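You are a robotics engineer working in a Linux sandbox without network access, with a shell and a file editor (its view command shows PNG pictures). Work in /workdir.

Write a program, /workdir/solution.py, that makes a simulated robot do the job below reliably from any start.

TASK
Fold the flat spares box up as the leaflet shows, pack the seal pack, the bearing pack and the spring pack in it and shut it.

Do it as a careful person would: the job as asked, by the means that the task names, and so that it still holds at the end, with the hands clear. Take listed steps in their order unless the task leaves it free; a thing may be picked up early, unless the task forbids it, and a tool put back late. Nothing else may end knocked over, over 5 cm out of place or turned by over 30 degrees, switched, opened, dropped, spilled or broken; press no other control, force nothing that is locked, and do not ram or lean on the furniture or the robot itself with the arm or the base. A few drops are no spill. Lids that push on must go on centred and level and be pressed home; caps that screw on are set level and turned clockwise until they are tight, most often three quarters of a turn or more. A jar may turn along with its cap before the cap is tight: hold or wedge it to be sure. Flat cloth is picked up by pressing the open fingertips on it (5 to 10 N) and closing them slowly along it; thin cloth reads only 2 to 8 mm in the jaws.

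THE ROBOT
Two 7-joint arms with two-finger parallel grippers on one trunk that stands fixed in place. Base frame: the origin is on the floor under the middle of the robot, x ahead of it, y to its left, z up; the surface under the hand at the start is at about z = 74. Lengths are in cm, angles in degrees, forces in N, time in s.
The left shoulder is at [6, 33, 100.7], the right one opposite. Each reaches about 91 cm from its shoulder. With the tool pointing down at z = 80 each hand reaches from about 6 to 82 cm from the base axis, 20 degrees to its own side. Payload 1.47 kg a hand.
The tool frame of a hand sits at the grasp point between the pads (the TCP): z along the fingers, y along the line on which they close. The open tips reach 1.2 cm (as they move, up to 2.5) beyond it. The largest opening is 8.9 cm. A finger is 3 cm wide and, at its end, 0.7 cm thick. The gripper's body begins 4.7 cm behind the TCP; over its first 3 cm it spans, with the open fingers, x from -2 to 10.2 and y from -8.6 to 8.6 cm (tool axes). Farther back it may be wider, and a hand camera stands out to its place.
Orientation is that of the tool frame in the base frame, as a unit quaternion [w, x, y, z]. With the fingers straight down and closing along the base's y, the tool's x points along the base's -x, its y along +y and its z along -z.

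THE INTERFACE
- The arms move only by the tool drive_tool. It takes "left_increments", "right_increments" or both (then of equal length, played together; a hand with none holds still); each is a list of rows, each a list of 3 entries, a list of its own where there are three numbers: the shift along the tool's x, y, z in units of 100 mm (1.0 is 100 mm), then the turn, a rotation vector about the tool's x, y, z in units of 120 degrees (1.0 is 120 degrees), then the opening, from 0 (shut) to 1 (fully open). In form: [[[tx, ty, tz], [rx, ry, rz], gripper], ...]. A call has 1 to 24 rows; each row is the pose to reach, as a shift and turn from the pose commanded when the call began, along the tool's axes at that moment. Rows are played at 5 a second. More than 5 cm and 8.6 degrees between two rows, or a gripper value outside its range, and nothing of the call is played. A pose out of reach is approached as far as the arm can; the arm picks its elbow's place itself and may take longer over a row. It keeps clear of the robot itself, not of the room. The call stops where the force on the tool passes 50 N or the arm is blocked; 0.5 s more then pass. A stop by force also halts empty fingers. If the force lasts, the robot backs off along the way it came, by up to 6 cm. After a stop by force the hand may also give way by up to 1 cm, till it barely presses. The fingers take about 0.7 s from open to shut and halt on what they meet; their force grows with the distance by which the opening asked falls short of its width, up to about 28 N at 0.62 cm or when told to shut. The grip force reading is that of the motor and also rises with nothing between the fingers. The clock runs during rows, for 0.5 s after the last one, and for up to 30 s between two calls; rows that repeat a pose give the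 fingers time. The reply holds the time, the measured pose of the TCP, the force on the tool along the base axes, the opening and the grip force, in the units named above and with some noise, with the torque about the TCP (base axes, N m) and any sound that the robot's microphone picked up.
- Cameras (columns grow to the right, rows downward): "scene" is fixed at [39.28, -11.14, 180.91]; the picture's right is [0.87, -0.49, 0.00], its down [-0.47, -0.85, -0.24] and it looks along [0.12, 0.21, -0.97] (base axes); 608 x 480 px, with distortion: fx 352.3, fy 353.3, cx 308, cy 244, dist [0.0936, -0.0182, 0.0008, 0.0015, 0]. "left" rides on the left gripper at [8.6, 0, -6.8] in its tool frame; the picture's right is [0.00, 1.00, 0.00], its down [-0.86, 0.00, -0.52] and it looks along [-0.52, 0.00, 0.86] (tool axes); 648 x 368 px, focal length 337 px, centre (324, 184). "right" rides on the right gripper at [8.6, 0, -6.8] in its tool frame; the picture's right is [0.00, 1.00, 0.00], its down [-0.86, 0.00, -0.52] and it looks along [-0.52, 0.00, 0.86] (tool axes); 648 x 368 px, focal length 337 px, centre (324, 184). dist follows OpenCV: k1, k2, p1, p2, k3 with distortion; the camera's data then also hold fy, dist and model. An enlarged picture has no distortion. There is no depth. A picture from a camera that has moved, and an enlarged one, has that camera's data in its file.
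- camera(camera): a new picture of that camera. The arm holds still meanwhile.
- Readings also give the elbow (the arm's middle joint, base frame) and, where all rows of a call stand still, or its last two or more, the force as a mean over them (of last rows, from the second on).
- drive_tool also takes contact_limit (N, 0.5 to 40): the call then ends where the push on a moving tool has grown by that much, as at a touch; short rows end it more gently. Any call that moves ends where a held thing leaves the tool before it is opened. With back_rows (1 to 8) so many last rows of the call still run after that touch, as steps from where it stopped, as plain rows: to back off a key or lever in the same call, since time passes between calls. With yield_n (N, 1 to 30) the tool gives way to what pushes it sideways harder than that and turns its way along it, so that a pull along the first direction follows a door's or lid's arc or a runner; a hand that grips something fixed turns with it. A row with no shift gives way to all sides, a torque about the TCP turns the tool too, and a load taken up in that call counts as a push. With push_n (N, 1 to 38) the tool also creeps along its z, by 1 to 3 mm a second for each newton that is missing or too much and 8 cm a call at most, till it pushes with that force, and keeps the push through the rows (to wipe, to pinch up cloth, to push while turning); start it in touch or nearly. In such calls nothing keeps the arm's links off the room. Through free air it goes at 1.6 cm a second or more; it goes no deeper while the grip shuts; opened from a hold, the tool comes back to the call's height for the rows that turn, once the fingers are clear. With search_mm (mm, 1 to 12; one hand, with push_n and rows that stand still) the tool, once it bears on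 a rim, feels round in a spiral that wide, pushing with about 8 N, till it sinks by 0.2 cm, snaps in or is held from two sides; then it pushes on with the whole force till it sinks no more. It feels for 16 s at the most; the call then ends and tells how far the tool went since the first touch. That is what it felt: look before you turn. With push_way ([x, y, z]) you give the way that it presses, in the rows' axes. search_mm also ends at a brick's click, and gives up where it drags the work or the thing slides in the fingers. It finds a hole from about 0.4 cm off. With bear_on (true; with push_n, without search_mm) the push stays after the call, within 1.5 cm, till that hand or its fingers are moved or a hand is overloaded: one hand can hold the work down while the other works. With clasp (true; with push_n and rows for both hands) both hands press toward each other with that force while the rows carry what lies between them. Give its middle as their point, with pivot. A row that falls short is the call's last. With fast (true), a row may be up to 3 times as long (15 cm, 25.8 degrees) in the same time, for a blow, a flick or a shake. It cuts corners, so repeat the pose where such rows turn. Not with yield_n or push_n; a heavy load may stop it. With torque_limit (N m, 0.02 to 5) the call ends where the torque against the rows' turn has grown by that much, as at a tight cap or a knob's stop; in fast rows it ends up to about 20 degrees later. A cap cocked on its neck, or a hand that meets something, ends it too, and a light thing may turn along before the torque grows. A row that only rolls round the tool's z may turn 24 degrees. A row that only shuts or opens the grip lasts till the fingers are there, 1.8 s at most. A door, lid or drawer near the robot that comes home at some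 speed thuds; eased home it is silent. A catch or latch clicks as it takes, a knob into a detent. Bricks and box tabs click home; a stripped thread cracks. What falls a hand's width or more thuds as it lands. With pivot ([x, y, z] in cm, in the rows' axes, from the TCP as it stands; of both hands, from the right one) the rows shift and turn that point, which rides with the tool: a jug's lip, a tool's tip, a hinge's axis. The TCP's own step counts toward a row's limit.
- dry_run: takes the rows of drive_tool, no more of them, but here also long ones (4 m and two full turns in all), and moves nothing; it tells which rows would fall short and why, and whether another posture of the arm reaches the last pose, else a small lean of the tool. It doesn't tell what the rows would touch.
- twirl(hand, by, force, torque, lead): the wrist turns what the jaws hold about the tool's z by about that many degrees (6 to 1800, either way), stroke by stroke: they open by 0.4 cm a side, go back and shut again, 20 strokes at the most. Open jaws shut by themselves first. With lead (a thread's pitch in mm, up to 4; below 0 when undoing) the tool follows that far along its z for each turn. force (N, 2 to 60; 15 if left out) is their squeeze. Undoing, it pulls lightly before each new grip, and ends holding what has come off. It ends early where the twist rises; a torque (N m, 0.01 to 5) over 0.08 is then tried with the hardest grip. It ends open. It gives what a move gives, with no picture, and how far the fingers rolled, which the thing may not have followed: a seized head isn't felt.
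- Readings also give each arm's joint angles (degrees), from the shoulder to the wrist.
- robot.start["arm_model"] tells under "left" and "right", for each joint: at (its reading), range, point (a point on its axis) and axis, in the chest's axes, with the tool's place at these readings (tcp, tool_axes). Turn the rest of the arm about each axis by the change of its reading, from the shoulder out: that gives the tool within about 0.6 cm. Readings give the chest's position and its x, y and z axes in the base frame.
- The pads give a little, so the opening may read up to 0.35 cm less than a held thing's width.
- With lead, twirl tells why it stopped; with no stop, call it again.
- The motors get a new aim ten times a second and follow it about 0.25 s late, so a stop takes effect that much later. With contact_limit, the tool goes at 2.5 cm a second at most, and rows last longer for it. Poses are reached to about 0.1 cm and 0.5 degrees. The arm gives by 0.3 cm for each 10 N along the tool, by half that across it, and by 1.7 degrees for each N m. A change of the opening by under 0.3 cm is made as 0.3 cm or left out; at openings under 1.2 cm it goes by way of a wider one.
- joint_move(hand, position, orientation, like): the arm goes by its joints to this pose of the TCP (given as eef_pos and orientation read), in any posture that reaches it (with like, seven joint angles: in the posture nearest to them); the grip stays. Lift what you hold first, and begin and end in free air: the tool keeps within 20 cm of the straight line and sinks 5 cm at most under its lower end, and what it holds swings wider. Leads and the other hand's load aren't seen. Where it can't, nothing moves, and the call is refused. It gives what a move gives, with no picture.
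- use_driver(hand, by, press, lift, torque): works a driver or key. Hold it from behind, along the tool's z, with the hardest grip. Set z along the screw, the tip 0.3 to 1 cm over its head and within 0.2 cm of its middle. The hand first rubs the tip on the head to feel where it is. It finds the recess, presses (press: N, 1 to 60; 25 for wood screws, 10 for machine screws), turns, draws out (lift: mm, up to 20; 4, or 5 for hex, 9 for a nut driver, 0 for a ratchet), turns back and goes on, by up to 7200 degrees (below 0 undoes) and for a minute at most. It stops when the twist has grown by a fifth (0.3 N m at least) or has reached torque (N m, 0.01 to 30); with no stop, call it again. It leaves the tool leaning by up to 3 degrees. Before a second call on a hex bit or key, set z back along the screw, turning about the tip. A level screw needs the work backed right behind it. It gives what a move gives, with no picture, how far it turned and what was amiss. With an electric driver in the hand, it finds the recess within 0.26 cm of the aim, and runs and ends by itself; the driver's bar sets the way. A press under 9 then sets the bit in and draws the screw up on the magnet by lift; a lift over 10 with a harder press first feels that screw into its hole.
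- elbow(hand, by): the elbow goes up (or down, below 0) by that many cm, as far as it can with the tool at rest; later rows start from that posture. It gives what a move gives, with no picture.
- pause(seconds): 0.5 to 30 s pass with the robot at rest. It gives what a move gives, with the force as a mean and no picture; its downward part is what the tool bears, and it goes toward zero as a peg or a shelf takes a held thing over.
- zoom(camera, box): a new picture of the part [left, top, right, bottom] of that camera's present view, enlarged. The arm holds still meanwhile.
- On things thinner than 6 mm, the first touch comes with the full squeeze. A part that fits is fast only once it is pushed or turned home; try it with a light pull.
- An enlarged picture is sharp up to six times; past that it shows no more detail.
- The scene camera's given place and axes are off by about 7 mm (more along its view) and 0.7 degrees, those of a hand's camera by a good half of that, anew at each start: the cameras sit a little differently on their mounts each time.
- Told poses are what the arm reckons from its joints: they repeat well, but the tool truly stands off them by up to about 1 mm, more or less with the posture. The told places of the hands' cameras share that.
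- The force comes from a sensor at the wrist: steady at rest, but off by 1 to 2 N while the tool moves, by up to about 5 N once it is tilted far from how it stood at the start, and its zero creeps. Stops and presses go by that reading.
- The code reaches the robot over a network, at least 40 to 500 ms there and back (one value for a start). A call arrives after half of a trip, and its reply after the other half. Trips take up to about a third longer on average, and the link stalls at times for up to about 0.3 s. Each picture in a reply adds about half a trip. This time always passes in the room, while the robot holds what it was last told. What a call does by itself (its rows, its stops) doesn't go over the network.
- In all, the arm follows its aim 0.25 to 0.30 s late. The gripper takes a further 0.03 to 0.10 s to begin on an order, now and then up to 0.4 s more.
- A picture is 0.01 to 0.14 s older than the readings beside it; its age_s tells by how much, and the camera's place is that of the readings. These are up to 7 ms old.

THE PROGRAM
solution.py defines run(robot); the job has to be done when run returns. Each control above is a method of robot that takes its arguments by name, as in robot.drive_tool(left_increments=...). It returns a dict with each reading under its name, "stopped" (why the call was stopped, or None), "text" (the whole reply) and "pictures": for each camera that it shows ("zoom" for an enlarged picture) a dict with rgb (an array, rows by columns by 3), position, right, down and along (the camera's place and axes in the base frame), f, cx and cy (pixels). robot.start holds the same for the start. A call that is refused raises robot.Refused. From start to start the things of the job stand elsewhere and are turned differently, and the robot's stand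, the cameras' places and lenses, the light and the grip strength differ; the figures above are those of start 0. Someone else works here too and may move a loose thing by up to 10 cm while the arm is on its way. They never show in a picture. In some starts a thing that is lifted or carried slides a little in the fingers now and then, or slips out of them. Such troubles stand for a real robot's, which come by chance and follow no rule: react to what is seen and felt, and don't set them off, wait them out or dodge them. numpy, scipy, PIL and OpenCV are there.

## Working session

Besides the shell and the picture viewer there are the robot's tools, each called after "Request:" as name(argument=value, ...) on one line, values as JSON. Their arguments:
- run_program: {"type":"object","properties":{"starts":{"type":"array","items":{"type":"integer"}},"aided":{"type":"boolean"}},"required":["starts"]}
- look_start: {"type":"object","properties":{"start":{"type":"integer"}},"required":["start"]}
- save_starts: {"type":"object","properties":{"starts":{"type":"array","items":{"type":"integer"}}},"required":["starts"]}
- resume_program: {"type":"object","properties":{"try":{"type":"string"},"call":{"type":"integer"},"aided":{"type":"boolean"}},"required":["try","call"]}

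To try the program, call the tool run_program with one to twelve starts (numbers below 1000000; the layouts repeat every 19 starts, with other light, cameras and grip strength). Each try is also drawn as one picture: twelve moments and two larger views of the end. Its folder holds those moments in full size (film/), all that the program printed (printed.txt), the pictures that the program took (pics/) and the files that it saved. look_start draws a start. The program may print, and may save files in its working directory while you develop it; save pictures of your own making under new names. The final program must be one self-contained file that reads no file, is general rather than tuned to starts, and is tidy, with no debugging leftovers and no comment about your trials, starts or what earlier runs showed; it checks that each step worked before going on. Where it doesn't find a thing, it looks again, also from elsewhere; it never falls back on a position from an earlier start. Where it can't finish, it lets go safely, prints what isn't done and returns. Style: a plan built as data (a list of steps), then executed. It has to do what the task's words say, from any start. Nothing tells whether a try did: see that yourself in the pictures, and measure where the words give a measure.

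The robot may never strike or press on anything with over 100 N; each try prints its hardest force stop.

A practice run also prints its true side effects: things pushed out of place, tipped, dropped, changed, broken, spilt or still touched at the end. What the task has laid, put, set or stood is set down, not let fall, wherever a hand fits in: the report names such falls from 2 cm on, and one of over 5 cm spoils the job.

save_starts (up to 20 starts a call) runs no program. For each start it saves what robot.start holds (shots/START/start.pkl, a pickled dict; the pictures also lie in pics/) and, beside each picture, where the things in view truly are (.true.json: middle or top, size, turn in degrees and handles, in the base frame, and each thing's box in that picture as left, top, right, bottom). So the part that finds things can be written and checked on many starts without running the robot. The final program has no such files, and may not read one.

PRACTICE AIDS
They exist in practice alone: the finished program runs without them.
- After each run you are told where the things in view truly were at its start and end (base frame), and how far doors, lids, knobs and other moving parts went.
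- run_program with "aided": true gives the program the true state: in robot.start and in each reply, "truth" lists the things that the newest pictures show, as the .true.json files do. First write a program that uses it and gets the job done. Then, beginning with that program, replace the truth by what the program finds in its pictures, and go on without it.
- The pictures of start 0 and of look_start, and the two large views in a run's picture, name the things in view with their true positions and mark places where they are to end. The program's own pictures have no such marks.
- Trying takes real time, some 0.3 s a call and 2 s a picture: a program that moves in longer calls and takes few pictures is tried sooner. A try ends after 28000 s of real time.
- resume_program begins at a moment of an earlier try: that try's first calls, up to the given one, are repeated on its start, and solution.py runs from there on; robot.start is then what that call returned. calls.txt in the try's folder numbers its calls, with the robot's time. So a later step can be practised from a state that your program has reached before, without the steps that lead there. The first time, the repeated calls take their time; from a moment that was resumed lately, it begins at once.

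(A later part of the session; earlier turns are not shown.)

```bash
cd /workdir/src; wc -l *.py; cat mk; cat a_base.py
```

```text
  289 a_base.py
   93 b_model.py
  259 c_eyes.py
  468 d_job.py
  416 e_fold.py
   65 f_plan.py
   20 off.py
   20 res.py
    4 sub.py
   34 t_survey.py
   14 vz.py
   15 x_a.py
   41 x_b.py
    1 x_ren.py
   29 x_trace.py
   98 z_dev.py
 1866 total
#!/usr/bin/env python3
"""mk [final] [truth] [RUN STEPWORDS] [extra.py]"""
import sys,pickle,zlib,base64
a=sys.argv[1:]; P='/workdir/src/'
s=''.join(open(P+f).read() for f in ('a_base.py','b_model.py','c_eyes.py','d_job.py','e_fold.py','f_plan.py'))
if 'final' not in a:
    s+=open(P+'z_dev.py').read()
    if 'truth' in a: s+='\nUSE_TRUTH = True\n'; a.remove('truth')
    for f in [x for x in a if x.endswith('.py')]: s+='\n'+open(P+f).read(); a.remove(f)
    if a:
        S=pickle.load(open(f'/workdir/runs/{a[0]}/states.pkl','rb')); name=[n for n in S if a[1] in n][0]
        s+=f'\nRESUME = ({name!r}, {base64.b64encode(zlib.compress(S[name]))!r})\n'; print(name,'call',pickle.loads(S[name])['call'])
compile(s,'solution.py','exec'); open('/workdir/solution.py','w').write(s)
"""Fold the flat spares box up, pack the three packs in it and shut it.

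Lengths are in cm, angles in degrees, forces in N. The box frame has its origin under the middle of the
base panel, X along the front wall, Y toward the lid and z up. The box is worked with its lid toward the
robot, so the left hand is on its +X side.
"""
import itertools
import math
import re
from collections import namedtuple

import cv2
import numpy as np
from scipy import ndimage
from scipy.spatial.transform import Rotation

HANDS = ('left', 'right')
SIDE = {'left': 1, 'right': -1}
OTHER = {'left': 'right', 'right': 'left'}
MAX_GAP = 8.9
EX, EY, EZ = np.eye(3)


class Trouble(Exception):
    """A move or a look did not go as planned."""


# ---------------------------------------------------------------- geometry

def sind(a):
    return math.sin(math.radians(a))


def cosd(a):
    return math.cos(math.radians(a))


def wrap(a):
    return (a + 180) % 360 - 180


def unit(v):
    v = np.asarray(v, float)
    return v / np.linalg.norm(v)


def heading(a):
    return np.array([cosd(a), sind(a), 0.0])


def bearing_of(v):
    return math.degrees(math.atan2(v[1], v[0]))


def turn(axis, a):
    return Rotation.from_rotvec(unit(axis) * math.radians(a)).as_matrix()


def lean(a, toward):
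    """The direction that is a degrees off straight down, toward a level direction."""
    return unit([toward[0], toward[1], 0]) * sind(a) - EZ * cosd(a)


def aim(z, x):
    """The tool orientation with its fingers along z and its camera toward x."""
    z = unit(z)
    x = unit(np.asarray(x, float) - z * np.dot(x, z))
    return np.column_stack([x, np.cross(z, x), z])


def tip_reach(gap):
    """How far the fingertips stand beyond the TCP at this opening."""
    return float(np.interp(gap, [0, 1, 2, 3, 4, 5, 6, 7, 8, 8.9],
                           [2.46, 2.53, 2.56, 2.53, 2.46, 2.34, 2.16, 1.93, 1.62, 1.28]))


class Pose:
    """A place and orientation of a TCP, with the opening of the fingers."""

    def __init__(self, p, R, gap):
        self.p, self.R, self.gap = np.array(p, float), np.array(R, float), float(gap)

    def moved(self, shift):
        return Pose(self.p + shift, self.R, self.gap)

    def opened(self, gap):
        return Pose(self.p, self.R, gap)

    def backed(self, length):
        return self.moved(-self.R[:, 2] * length)

    def distance(self, other):
        angle = Rotation.from_matrix(self.R.T @ other.R).magnitude()
        return np.linalg.norm(other.p - self.p), math.degrees(angle)

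    def toward(self, other, t, swing=0.0):
        """The pose part of the way to another, turning about the vertical by `swing` and else the shortest way."""
        spin = Rotation.from_matrix(self.R.T @ turn(EZ, -swing) @ other.R).as_rotvec()
        R = turn(EZ, swing * t) @ self.R @ Rotation.from_rotvec(spin * t).as_matrix()
        return Pose(self.p + (other.p - self.p) * t, R, self.gap + (other.gap - self.gap) * t)


class Frame:
    """An upright frame whose origin lies on the table."""

    def __init__(self, x, y, z, yaw):
        self.origin, self.yaw = np.array([x, y, z], float), yaw
        self.R = turn(EZ, yaw)

    def point(self, p):
        return self.origin + np.asarray(p, float) @ self.R.T

    def local(self, p):
        return (np.asarray(p, float) - self.origin) @ self.R

    def tip(self, p, x, z=-EZ, gap=0.0, at=(0, 0, 0)):
        """The pose that puts the fingertip (or the spot `at` off it, in tool axes) on the point p."""
        R = self.R @ aim(z, x)
        return Pose(self.point(p) - R @ (EZ * tip_reach(gap) + at), R, gap)


# ---------------------------------------------------------------- the arms

class Arm:
    """The kinematics of one arm, to choose its posture and to tell what it can reach."""

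    def __init__(self, model, chest):
        self.zero = np.array(model['at'], float)
        self.limits = np.array(model['range'], float)
        self.points = np.array(model['point'], float) + chest
        self.axes = np.array([unit(a) for a in model['axis']])
        self.tcp = np.array(model['tcp'], float) + chest
        u, _, vt = np.linalg.svd(np.array(model['tool_axes'], float).T)
        self.tool = u @ vt

    def forward(self, q):
        turns = Rotation.from_rotvec(self.axes * np.radians(q - self.zero)[:, None]).as_matrix()
        R, t, points, axes = np.eye(3), np.zeros(3), [], []
        for T, point, axis in zip(turns, self.points, self.axes):
            points.append(R @ point + t)
            axes.append(R @ axis)
            t, R = t + R @ (point - T @ point), R @ T
        return R @ self.tcp + t, R @ self.tool, np.array(points), np.array(axes)

    def inverse(self, pose, q):
        q = np.array(q, float)
        for _ in range(60):
            p, R, points, axes = self.forward(q)
            error = np.r_[(pose.p - p) / 30, Rotation.from_matrix(pose.R @ R.T).as_rotvec()]
            J = np.vstack([np.cross(axes, p - points).T / 30, axes.T])
            inverse = J.T @ np.linalg.inv(J @ J.T + 1e-4 * np.eye(6))
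            relax = -np.radians(q) * [0, 0, 1, 0, 0.3, 0, 0]
            step = inverse @ error + 0.3 * (relax - inverse @ (J @ relax))
            size = np.abs(step).max()
            q = np.clip(q + np.degrees(step) * min(1, 0.3 / (size + 1e-9)),
                        self.limits[:, 0] + 2, self.limits[:, 1] - 2)
            if size < 1e-3:
                break
        return q, np.linalg.norm(error[:3]) * 30 + np.degrees(np.linalg.norm(error[3:])) * 0.3

    def posture(self, pose):
        """Joint angles for a pose, elbow up and wrist little twisted."""
        out = pose.p - pose.R[:, 2] * 25 - self.points[0]
        swing = bearing_of(out) * self.axes[0][2]
        tries = [self.inverse(pose, [swing, 10, 0, 90, 0, 70, roll]) for roll in (-120, 0, 120)]
        return min(tries, key=lambda t: t[1] * 100 + np.abs(t[0]) @ [0, 0, 1, 0, 1, 0, 0.3])[0]

    def twist(self, pose):
        """How far the wrist is rolled in a pose with the fingers down; it cannot pass half a turn."""
        return wrap(bearing_of(pose.R[:, 0]) - bearing_of(pose.p - self.points[1]))

    def swing(self, a, b):
        """The turn about the vertical between two poses where the wrist has to go the long way round, else 0."""
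        roll = self.twist(b) - self.twist(a)
        swing = roll + wrap(bearing_of(b.p - self.points[1]) - bearing_of(a.p - self.points[1]))
        return swing if abs(swing) > 150 and max(a.R[2, 2], b.R[2, 2]) < -0.8 else 0.0

    def spare_reach(self, pose):
        """How much farther from its shoulder the wrist could go in this pose."""
        z = pose.R[:, 2]
        out = pose.p - z * 24.7 - self.points[1]
        return 63.0 - math.hypot(out @ z, np.linalg.norm(out - z * (out @ z)) - 7.6)


class Rig:
    """Both arms, driven by absolute poses."""

    def __init__(self, robot):
        self.robot = robot
        self.last = robot.start
        self.heard = ''
        chest = np.array(robot.start['chest position'])
        self.arm = {h: Arm(robot.start['arm_model'][h], chest) for h in HANDS}
        self.cmd = {h: self.measured(h) for h in HANDS}
        self.zero = {h: np.zeros(3) for h in HANDS}

    def call(self, name, **args):
        try:
            reply = getattr(self.robot, name)(**args)
        except self.robot.Refused as why:
            raise Trouble(f'{name} was refused: {why}')
        if 'left_eef_pos' in reply:
            self.last = reply
        self.heard += ' '.join(line for line in reply['text'].splitlines() if 'heard' in line)
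        return reply

    def measured(self, hand):
        w, x, y, z = self.last[hand + '_orientation']
        return Pose(self.last[hand + '_eef_pos'], Rotation.from_quat([x, y, z, w]).as_matrix(),
                    self.last[hand + '_finger_gap'])

    def gap(self, hand):
        return self.last[hand + '_finger_gap']

    def tip(self, hand, at=(0, 0, 0)):
        pose = self.measured(hand)
        return pose.p + pose.R @ (EZ * tip_reach(self.cmd[hand].gap) + at)

    def force(self, hand):
        """The force on the tool since it was last tared."""
        return np.array(self.last.get(hand + '_mean force', self.last[hand + '_ft_force'])) - self.zero[hand]

    def tare(self, hand):
        self.zero[hand] = self.zero[hand] + self.force(hand)

    def sync(self, hand):
        self.cmd[hand] = self.measured(hand).opened(self.cmd[hand].gap)

    def wait(self, seconds):
        self.call('pause', seconds=seconds)

    def rows(self, hand, poses):
        base = self.cmd[hand]
        return [[(base.R.T @ (q.p - base.p) / 10).tolist(),
                 (Rotation.from_matrix(base.R.T @ q.R).as_rotvec(degrees=True) / 120).tolist(),
                 float(np.clip(q.gap / MAX_GAP, 0, 1))] for q in poses]

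    def go(self, ways, step=4.0, settle=0, carrying=False, slack=0.4, **options):
        """Take each hand through its list of poses, together; then stand still for `settle` rows."""
        at, path = {h: self.cmd[h] for h in ways}, []
        for i in range(max(map(len, ways.values()))):
            to = {h: way[min(i, len(way) - 1)] for h, way in ways.items()}
            swings = {h: self.arm[h].swing(at[h], to[h]) for h in ways}
            spans = [(*at[h].distance(to[h]), 1.15 * abs(swings[h])) for h in ways]
            n = max(1, *(math.ceil(max(d / step, a / 8, b / 8) - 1e-6) for d, a, b in spans))
            path += [{h: at[h].toward(to[h], (k + 1) / n, swings[h]) for h in ways} for k in range(n)]
            at = to
        path += [at] * settle
        while path:
            part = path[:24 if len(path) <= 24 else min(24, len(path) - settle - 1)]
            rows = {h + '_increments': self.rows(h, [row[h] for row in part]) for h in ways}
            reply = self.call('drive_tool', **rows, **options)
            stopped, played = reply['stopped'], len(part)
            if stopped or 'out of reach' in reply['text']:
                row = re.search(r'row (\d+)', stopped or '')
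                played = int(row.group(1)) if row else played
                for h in ways:
                    self.cmd[h] = self.measured(h).opened(part[played - 1][h].gap)
                if stopped and (carrying or 'left the tool' not in stopped):
                    raise Trouble(stopped)
                if not stopped and max(self.cmd[h].distance(part[-1][h])[0] for h in ways) > slack:
                    raise Trouble('a pose is out of reach')
            else:
                self.cmd.update(part[-1])
            path = path[played:]

    def move(self, hand, *poses, **options):
        self.go({hand: list(poses)}, **options)

    def press(self, hand, poses, force, way=None, **options):
        """Go through poses while pushing along `way` (the fingers, if none is given) with this force."""
        R = self.cmd[hand].R
        if way is None:
            way = R[:, 2]
        else:
            options['push_way'] = (R.T @ way).tolist()
        self.go({hand: poses}, push_n=float(np.clip(force - self.zero[hand] @ way, 1, 38)), **options)
        self.sync(hand)

    def hop(self, hand, pose):
        """Go to a pose in free air by the joints, into the usual posture."""
        x, y, z, w = Rotation.from_matrix(pose.R).as_quat()
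        reply = self.call('joint_move', hand=hand, position=pose.p.tolist(), orientation=[w, x, y, z],
                          like=self.arm[hand].posture(pose).tolist())
        self.sync(hand)
        if reply['stopped']:
            raise Trouble(reply['stopped'])
        if abs(self.cmd[hand].gap - pose.gap) > 0.2:
            self.move(hand, pose)
```

```bash
cd /workdir/src; cat b_model.py c_eyes.py
```

```text
# ---------------------------------------------------------------- the box

CARD = 0.28
Panel = namedtuple('Panel', 'parent hinge outward outline')


def box_panels():
    """Each panel of the flat box: what it hangs on, a point of its crease, the way it lies from there, its outline."""
    def both(half):
        return half + [(-x, y) for x, y in half[::-1]]

    panels = {
        'base': Panel(None, (0, 0), (0, 1), both([(10.15, -6.43), (10.15, 6.4)])),
        'front wall': Panel('base', (0, -6.43), (0, -1), both([(10.25, -11.22), (10.25, -6.43)])),
        'wall top': Panel('front wall', (0, -11.22), (0, -1), both([(9.9, -11.86), (9.9, -11.22)])),
        'inner wall': Panel('wall top', (0, -11.86), (0, -1),
                            both([(3.4, -16.38), (3.5, -16.7), (6.5, -16.7), (6.6, -16.38), (9.68, -16.38),
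                                  (9.86, -11.86)])),
        'back wall': Panel('base', (0, 6.4), (0, 1), both([(10.2, 6.4), (10.2, 11.2)])),
        'lid': Panel('back wall', (0, 11.2), (0, 1), both([(9.78, 11.2), (9.78, 23.01)])),
        'flap': Panel('lid', (0, 23.01), (0, 1), both([(9.15, 23.01), (8.1, 26.9)])),
    }
    wing = [(9.7, 11.75), (10.5, 12.0), (11.38, 12.68), (12.64, 14.17), (13.6, 16.2), (13.6, 20.8), (9.7, 22.3)]
    side = [(10.15, -6.06), (14.9, -6.06), (14.9, 6.06), (10.15, 6.06)]
    for hand, s in SIDE.items():
        panels[f'{hand} side'] = Panel('base', (s * 10.15, 0), (s, 0), [(s * x, y) for x, y in side])
        panels[f'{hand} wing'] = Panel('lid', (s * 9.7, 17), (s, 0), [(s * x, y) for x, y in wing])
        for end, t, tip in (('front', -1, 12.0), ('back', 1, 11.67)):
            ear = [(10.45, 6.06), (14.71, 6.06), (14.71, tip - 1.95), (13.68, tip), (10.45, tip)]
            panels[f'{hand} {end} ear'] = Panel(f'{hand} side', (s * 12, t * 6.06), (0, t),
                                                [(s * x, t * y) for x, y in ear])
    return panels


class Solid:
    """A thing made of hinged slabs, with sample points along their rims."""

    def __init__(self, panels, thickness):
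        self.panels, self.thickness = panels, thickness
        self.hinges = [name for name, panel in panels.items() if panel.parent]
        self.corners, self.rims = {}, {}
        for name, panel in panels.items():
            outline = np.array(panel.outline, float)
            low, high = (np.c_[outline, np.full(len(outline), z)] for z in (0, thickness))
            self.corners[name] = np.vstack([low, high])
            edges = [edge for face in (low, high) for edge in zip(face, np.roll(face, -1, 0))] + list(zip(low, high))
            rim = []
            for a, b in edges:
                n = int(np.linalg.norm(b - a) / 0.6)
                rim += [np.r_[a + (b - a) * (k + 0.5) / n, unit(b - a)] for k in range(n)]
            self.rims[name] = np.array(rim)
        self.owner = np.concatenate([[name] * len(rim) for name, rim in self.rims.items()])
        self.swings = {hinge: np.array([hinge in self.chain(name) for name in self.owner]) for hinge in self.hinges}

    def chain(self, name):
        return [name] + self.chain(self.panels[name].parent) if name else []

    def placed(self, frame, angles):
        """For each panel its turn and shift into the base frame, and a point and the axis of its crease."""
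        out = {None: (frame.R, frame.origin)}
        for name, panel in self.panels.items():
            R, t = out[panel.parent][:2]
            point, axis = np.array([*panel.hinge, CARD / 2]), np.array([panel.outward[1], -panel.outward[0], 0.0])
            T = cv2.Rodrigues(axis * math.radians(angles.get(name, 0.0)))[0]
            out[name] = (R @ T, t + R @ (point - T @ point), t + R @ point, R @ axis)
        del out[None]
        return out

    def slabs(self, placed):
        return [self.corners[name] @ R.T + t for name, (R, t, _, _) in placed.items()]

    def rim(self, placed):
        points = np.vstack([self.rims[name][:, :3] @ R.T + t for name, (R, t, _, _) in placed.items()])
        tangents = np.vstack([self.rims[name][:, 3:] @ R.T for name, (R, _, _, _) in placed.items()])
        return points, tangents


BOX = Solid(box_panels(), CARD)
Pack = namedtuple('Pack', 'width length colour slot')
PACK_HEIGHT = 1.8
PACKS = {'seal pack': Pack(4.6, 7.0, 'green', 5.7),
         'bearing pack': Pack(4.8, 4.8, 'blue', 0.3),
         'spring pack': Pack(4.0, 7.5, 'yellow', -5.9)}


def pack_solid(pack):
    x, y = pack.width / 2, pack.length / 2
    return Solid({'pack': Panel(None, (0, 0), (0, 1), [(-x, -y), (x, -y), (x, y), (-x, y)])}, PACK_HEIGHT)


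PACK_SOLIDS = {name: pack_solid(pack) for name, pack in PACKS.items()}


# ---------------------------------------------------------------- seeing

TINTS = {'card': (30, 12, 0.34), 'yellow': (53, 12, 0.5), 'green': (153, 30, 0.25), 'blue': (220, 25, 0.4)}
MAP_CORNER, MAP_CELL, MAP_SHAPE = np.array([15.0, -75.0]), 0.5, (180, 300)
Fit = namedtuple('Fit', 'frame angles share count shares')


def hand_blocks(pose):
    """The corners of blocks that enclose a gripper, its camera and its wrist."""
    half = pose.gap / 2
    spans = [((-2.3, 4.1), (-5.3, 5.3), (7.0, 30)), ((-5.6, 0), (-2.1, 2.1), (10.4, 15.3)),
             ((3, 12), (-2.2, 2.2), (9.0, 14))]
    for s in (1, -1):
        spans += [((-1.7, 1.7), (s * (half - 0.2), s * (half + 1.5)), (-0.2, 5.5)),
                  ((-1.7, 1.7), (s * half, s * min(half + 5.3, 8.9)), (4.3, 9))]
    blocks = [np.array([(x, y, tip_reach(pose.gap) - up) for x in xs for y in ys for up in ups])
              for xs, ys, ups in spans]
    return [block @ pose.R.T + pose.p for block in blocks]


class View:
    """One picture of a hand camera."""

    def __init__(self, picture, hand, hands, eyes):
        self.hand, self.eyes = hand, eyes
        self.position = np.array(picture['position'], float)
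        self.axes = np.array([picture['right'], picture['down'], picture['along']], float)
        self.f, self.centre = picture['f'], np.array([picture['cx'], picture['cy']]) - 0.5
        rgb = np.asarray(picture['rgb'], np.float32) / 255
        self.shape = rgb.shape[:2]
        own = hand_blocks(hands[hand])
        self.clear = 1.0 - self.draw(own[3:] + hand_blocks(hands[OTHER[hand]])).astype(np.float32)
        if hand not in eyes.white:
            high, low = rgb.max(2), rgb.min(2)
            grey = rgb[(high > 0.25) & (high < 0.96) & (high - low < 0.25 * high)]
            eyes.white[hand] = np.median(grey / grey.mean(1, keepdims=True), 0) if len(grey) else np.float32(1)
        self.hsv = cv2.cvtColor(cv2.GaussianBlur(rgb / eyes.white[hand], (0, 0), 0.7), cv2.COLOR_RGB2HSV)
        self.light = np.log(self.hsv[..., 2] + 0.05)
        self.tints = {}

    def tint(self, colour):
        """How much each pixel has this colour, from 0 to 1."""
        if colour not in self.tints:
            middle, width, full = TINTS[colour]
            hue, saturation, value = self.hsv.transpose(2, 0, 1)
            near = np.clip((width - np.abs(wrap(hue - middle))) / 4, 0, 1)
            self.tints[colour] = near * np.clip(saturation * value / (value + 0.04) / full, 0, 1)
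        return self.tints[colour]

    def camera(self):
        """The camera's place and axes, with the error of its mount taken out."""
        mount = self.eyes.mount[self.hand]
        axes = cv2.Rodrigues(mount[3:])[0] @ self.axes
        return self.position - mount[:3] @ axes, axes

    def to_camera(self, points):
        position, axes = self.camera()
        return (points - position) @ axes.T

    def project(self, points):
        p = self.to_camera(points)
        return self.centre + self.f * p[..., :2] / np.maximum(p[..., 2:], 0.5)

    def draw(self, blocks, scale=1.0):
        """The silhouette of convex blocks."""
        mask = np.zeros([round(n * scale) for n in self.shape], np.uint8)
        for block in blocks:
            if self.to_camera(block)[:, 2].max() > 1:
                pixels = np.clip((self.project(block) + 0.5) * scale - 0.5, -20000, 20000)
                cv2.fillConvexPoly(mask, cv2.convexHull(np.int32(pixels * 8)), 1, shift=3)
        return mask

    def at(self, image, pixels):
        pixels = np.float32(pixels)
        return cv2.remap(image, pixels[..., 0], pixels[..., 1], cv2.INTER_LINEAR)

    def from_above(self, image, level):
        """An image laid onto the map of a level plane, and where the plane is seen."""
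        cells = np.stack(np.indices(MAP_SHAPE), -1) * MAP_CELL + MAP_CORNER
        pixels = self.project(np.dstack([cells, np.full(MAP_SHAPE, level)]))
        return self.at(image, pixels), self.at(self.clear, pixels) > 0.99

    def edges(self, solid, placed, colour, reach):
        """Where the outline of a colour lies near the silhouette of a solid.

        Gives the rim samples on the silhouette, their outward normals in the picture and how many pixels
        outward the edge was found (nan where there is none).
        """
        points, tangents = solid.rim(placed)
        pixels = self.project(points)
        along = self.project(points + 0.05 * tangents) - pixels
        normals = along[:, ::-1] * [1, -1] / (np.linalg.norm(along, axis=1, keepdims=True) + 1e-9)
        mask = self.draw(solid.slabs(placed), 2)
        inside = self.at(mask, 2 * (pixels[:, None] + normals[:, None] * np.c_[[-4, -1, 1, 4]]) + 0.5) > 0
        flip = inside[:, 2] & ~inside[:, :2].any(1)
        keep = np.flatnonzero(flip | (inside[:, 1] & ~inside[:, 2:].any(1)))
        normals[flip] *= -1
        if not len(keep):
            return keep, normals[keep], np.zeros(0)
        offsets = np.arange(-reach - 2.0, reach + 2.1, 0.5)
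        lines = pixels[keep, None] + normals[keep, None] * offsets[:, None]
        clear, tint = self.at(self.clear, lines), self.at(self.tint(colour), lines)
        fall = np.clip(tint[:, :-1] - tint[:, 1:], 0, None) * (np.minimum(clear[:, :-1], clear[:, 1:]) > 0.99)
        middles = offsets[1:] - 0.25
        strength = ndimage.uniform_filter1d(fall, 7, axis=1) * 7
        where = ndimage.uniform_filter1d(fall * middles, 7, axis=1) * 7 / (strength + 1e-6)
        best = np.argmax(strength * (1 - 0.5 * np.abs(middles) / (reach + 2)), 1)
        rows = np.arange(len(keep))
        found = np.where(strength[rows, best] > 0.4, where[rows, best], np.nan)
        shown = clear[:, np.abs(offsets) <= 3].min(1) > 0.99
        return keep[shown], normals[keep[shown]], found[shown]


class Eyes:
    """Finds things by fitting their silhouettes to pictures of the hand cameras."""

    def __init__(self, rig, table):
        self.rig, self.table = rig, table
        self.mount = {h: np.zeros(6) for h in HANDS}
        self.white = {}

    def view(self, hand):
        picture = self.rig.call('camera', camera=hand)['pictures'][hand]
        return View(picture, hand, {h: self.rig.measured(h) for h in HANDS}, self)

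    def search(self, views, solid, colour, guess, angles, yaws, allowed=None):
        """The frame, at one of these yaws, in which a solid best covers the pixels of its colour."""
        level = guess.origin[2] + solid.thickness / 2
        maps = []
        for view in views:
            tint, seen = view.from_above(view.tint(colour), level)
            maps.append(np.float32((2 * tint - 1) * seen))
        half = int(np.abs(np.vstack(list(solid.corners.values()))[:, :2]).max() * 1.3 / MAP_CELL) + 8
        maps = [np.pad(m, half) for m in maps]
        best = -np.inf, guess
        for yaw in yaws:
            slabs = solid.slabs(solid.placed(Frame(*guess.origin, yaw), angles))
            score = np.zeros(MAP_SHAPE, np.float32)
            for view, colours in zip(views, maps):
                eye = view.camera()[0]
                shape = np.zeros((2 * half + 1,) * 2, np.uint8)
                for slab in slabs:
                    cast = eye + (slab - eye) * (eye[2] - level) / np.maximum(eye[2] - slab[:, 2:], 3)
                    cells = (cast - guess.origin)[:, 1::-1] / MAP_CELL + half
                    cv2.fillConvexPoly(shape, cv2.convexHull(np.int32(cells * 8)), 1, shift=3)
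                template = 2 * np.float32(shape) - cv2.dilate(shape, np.ones((7, 7), np.uint8))
                score += cv2.matchTemplate(colours, template, cv2.TM_CCORR)
            if allowed is not None:
                score[~allowed] = -np.inf
            cell = np.unravel_index(np.argmax(score), MAP_SHAPE)
            if score[cell] > best[0]:
                best = score[cell], Frame(*(MAP_CORNER + np.array(cell) * MAP_CELL), guess.origin[2], yaw)
        return best[1]

    @staticmethod
    def overlap(views, solid, colour, frame, angles):
        slabs = solid.slabs(solid.placed(frame, angles))
        total = 0.0
        for view in views:
            mask = view.draw(slabs, 0.5)
            total += float((((2 * view.tint(colour) - 1) * view.clear)[::2, ::2] * mask).sum())
        return total

    def fit(self, views, solid, colour, frame, angles, loose, calibrate=False):
        """Refine a frame and the angles of the creases in `loose`, which tells how far each may be off."""
        angles, hinges = dict(angles), list(loose)
        n = 3 + len(hinges)
        spread = np.r_[5, 5, 0.3, np.radians([loose[name] for name in hinges])]
        moved = np.zeros(n)
        if calibrate:
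            spread = np.r_[spread, np.tile([0.4] * 3 + [0.008] * 3, 2)]
            moved = np.r_[moved, self.mount['left'], self.mount['right']]
        for reach in (24, 16, 10, 7, 5, 4, 4):
            placed = solid.placed(frame, angles)
            points = solid.rim(placed)[0]
            H, b, owners, misses = np.diag(spread ** -2.0), -moved / spread ** 2, [], []
            for view in views:
                keep, normals, found = view.edges(solid, placed, colour, reach)
                P, p = points[keep], view.to_camera(points[keep])
                slope = view.f / p[:, 2:] * np.c_[normals, -(normals * p[:, :2]).sum(1) / p[:, 2]]
                pull = slope @ view.camera()[1]
                J = np.zeros((len(keep), len(spread)))
                J[:, :2], J[:, 2] = pull[:, :2], np.cross(P - frame.origin, pull)[:, 2]
                for k, name in enumerate(hinges):
                    _, _, pivot, axis = placed[name]
                    J[:, 3 + k] = np.cross(P - pivot, pull) @ axis * solid.swings[name][keep]
                if calibrate:
                    k = n + 6 * HANDS.index(view.hand)
                    J[:, k:k + 6] = np.c_[slope, np.cross(p, slope)]
                miss = np.nan_to_num(found, nan=99)
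                weight = np.clip(1 - (miss / (0.8 * reach)) ** 2, 0, 1) ** 2 / (0.5 * reach) ** 2
                H, b = H + J.T @ (J * weight[:, None]), b + J.T @ (weight * miss)
                owners += list(solid.owner[keep])
                misses += list(np.abs(miss) * np.maximum(p[:, 2], 25) / view.f)
            step = np.linalg.solve(H, b)
            moved = moved + step
            frame = Frame(*(frame.origin + [step[0], step[1], 0]), frame.yaw + math.degrees(step[2]))
            for k, name in enumerate(hinges):
                angles[name] = angles.get(name, 0.0) + math.degrees(step[3 + k])
            if calibrate:
                self.mount = {'left': moved[n:n + 6], 'right': moved[n + 6:]}
        owners, hits = np.array(owners), np.array(misses) < (0.2 if self.mount['left'].any() else 0.5)
        shares = {name: hits[owners == name].mean() for name in solid.panels if (owners == name).sum() > 5}
        return Fit(frame, angles, hits.mean() if len(hits) else 0.0, int(hits.sum()), shares)

    @staticmethod
    def cut_edge(views, frame, angles, name):
        """The angle at which the outer edge of a side or an ear lies on the dashes of cut card, or None."""
        outline = np.array(BOX.panels[name].outline)
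        ends = outline[np.abs(outline[:, 0]) > np.abs(outline[:, 0]).max() - 0.01]
        count = int(np.linalg.norm(ends[1] - ends[0]) / 0.07)
        edge = np.c_[np.linspace(*ends, count), np.full(count, CARD / 2)]
        scan = np.arange(40.0 if 'side' in name else -40.0, 126)
        lines = np.array([edge @ R.T + t for R, t, _, _ in
                          (BOX.placed(frame, {**angles, name: a})[name] for a in scan)])
        for view in sorted(views, key=lambda v: np.linalg.norm((v.position - lines[0, 0])[:2])):
            pixels = view.project(lines)
            light = view.at(view.light, pixels)
            dashes = np.abs(light - ndimage.gaussian_filter1d(light, 5, axis=1)).mean(1)
            dashes *= view.at(view.clear, pixels).min(1) > 0.99
            if view.to_camera(lines[0, 0])[2] > 15 and dashes.max() > max(0.055, 3 * np.median(dashes)):
                return float(scan[np.argmax(dashes)])
        return None

    def table_sides(self, views, things):
        """The near, right and left edges of the table: the first long lines from its middle outward."""
        sides = []
        for axis, first, way, span in ((0, 62, -1, (-42, 42)), (1, -25, -1, (48, 85)), (1, 25, 1, (48, 85))):
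            across, along = first + way * np.arange(0, 45, 0.2), np.arange(*span, 0.5)
            grid = np.stack(np.meshgrid(across, along, indexing='ij'), -1)[..., ::1 - 2 * axis]
            points = np.dstack([grid, np.full(grid.shape[:2], self.table)])
            lines, counts = np.zeros(len(across)), np.zeros(len(across))
            for view in views:
                pixels = view.project(points)
                free = view.clear * (1 - cv2.dilate(view.draw(things), np.ones((13, 13), np.uint8)))
                seen = ndimage.minimum_filter1d(view.at(free, pixels), 9, axis=0) > 0.99
                light = ndimage.uniform_filter1d(view.at(view.light, pixels), 5, axis=1)
                contrast = ndimage.maximum_filter1d(light, 5, axis=0) - ndimage.minimum_filter1d(light, 5, axis=0)
                lines += (ndimage.maximum_filter1d(contrast > 0.07, 3, axis=0) & seen).sum(1)
                counts += seen.sum(1)
            unseen = np.maximum.accumulate(counts[::-1])[::-1] < 15
            edge = (lines > 0.6 * np.maximum(counts, 25)) | unseen
            sides.append(across[np.argmax(edge)] + 0.5 * way if edge.any() else across[-1])
        return sides

    def bare_table(self, views, sides):
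        """The cells of the map that show nothing but the grey table top."""
        x, y = np.indices(MAP_SHAPE) * MAP_CELL + MAP_CORNER[:, None, None]
        within = (x > sides[0]) & (y > sides[1]) & (y < sides[2])
        bare = np.zeros(MAP_SHAPE, bool)
        for view in views:
            light, seen = view.from_above(view.light, self.table)
            grey = seen & within & (view.from_above(view.hsv[..., 1].copy(), self.table)[0] < 0.14)
            if grey.any():
                usual = np.median(light[grey])
                bare |= grey & (light < usual + 0.22) & (light > usual - 0.5)
        return ndimage.binary_closing(bare, iterations=1)
```

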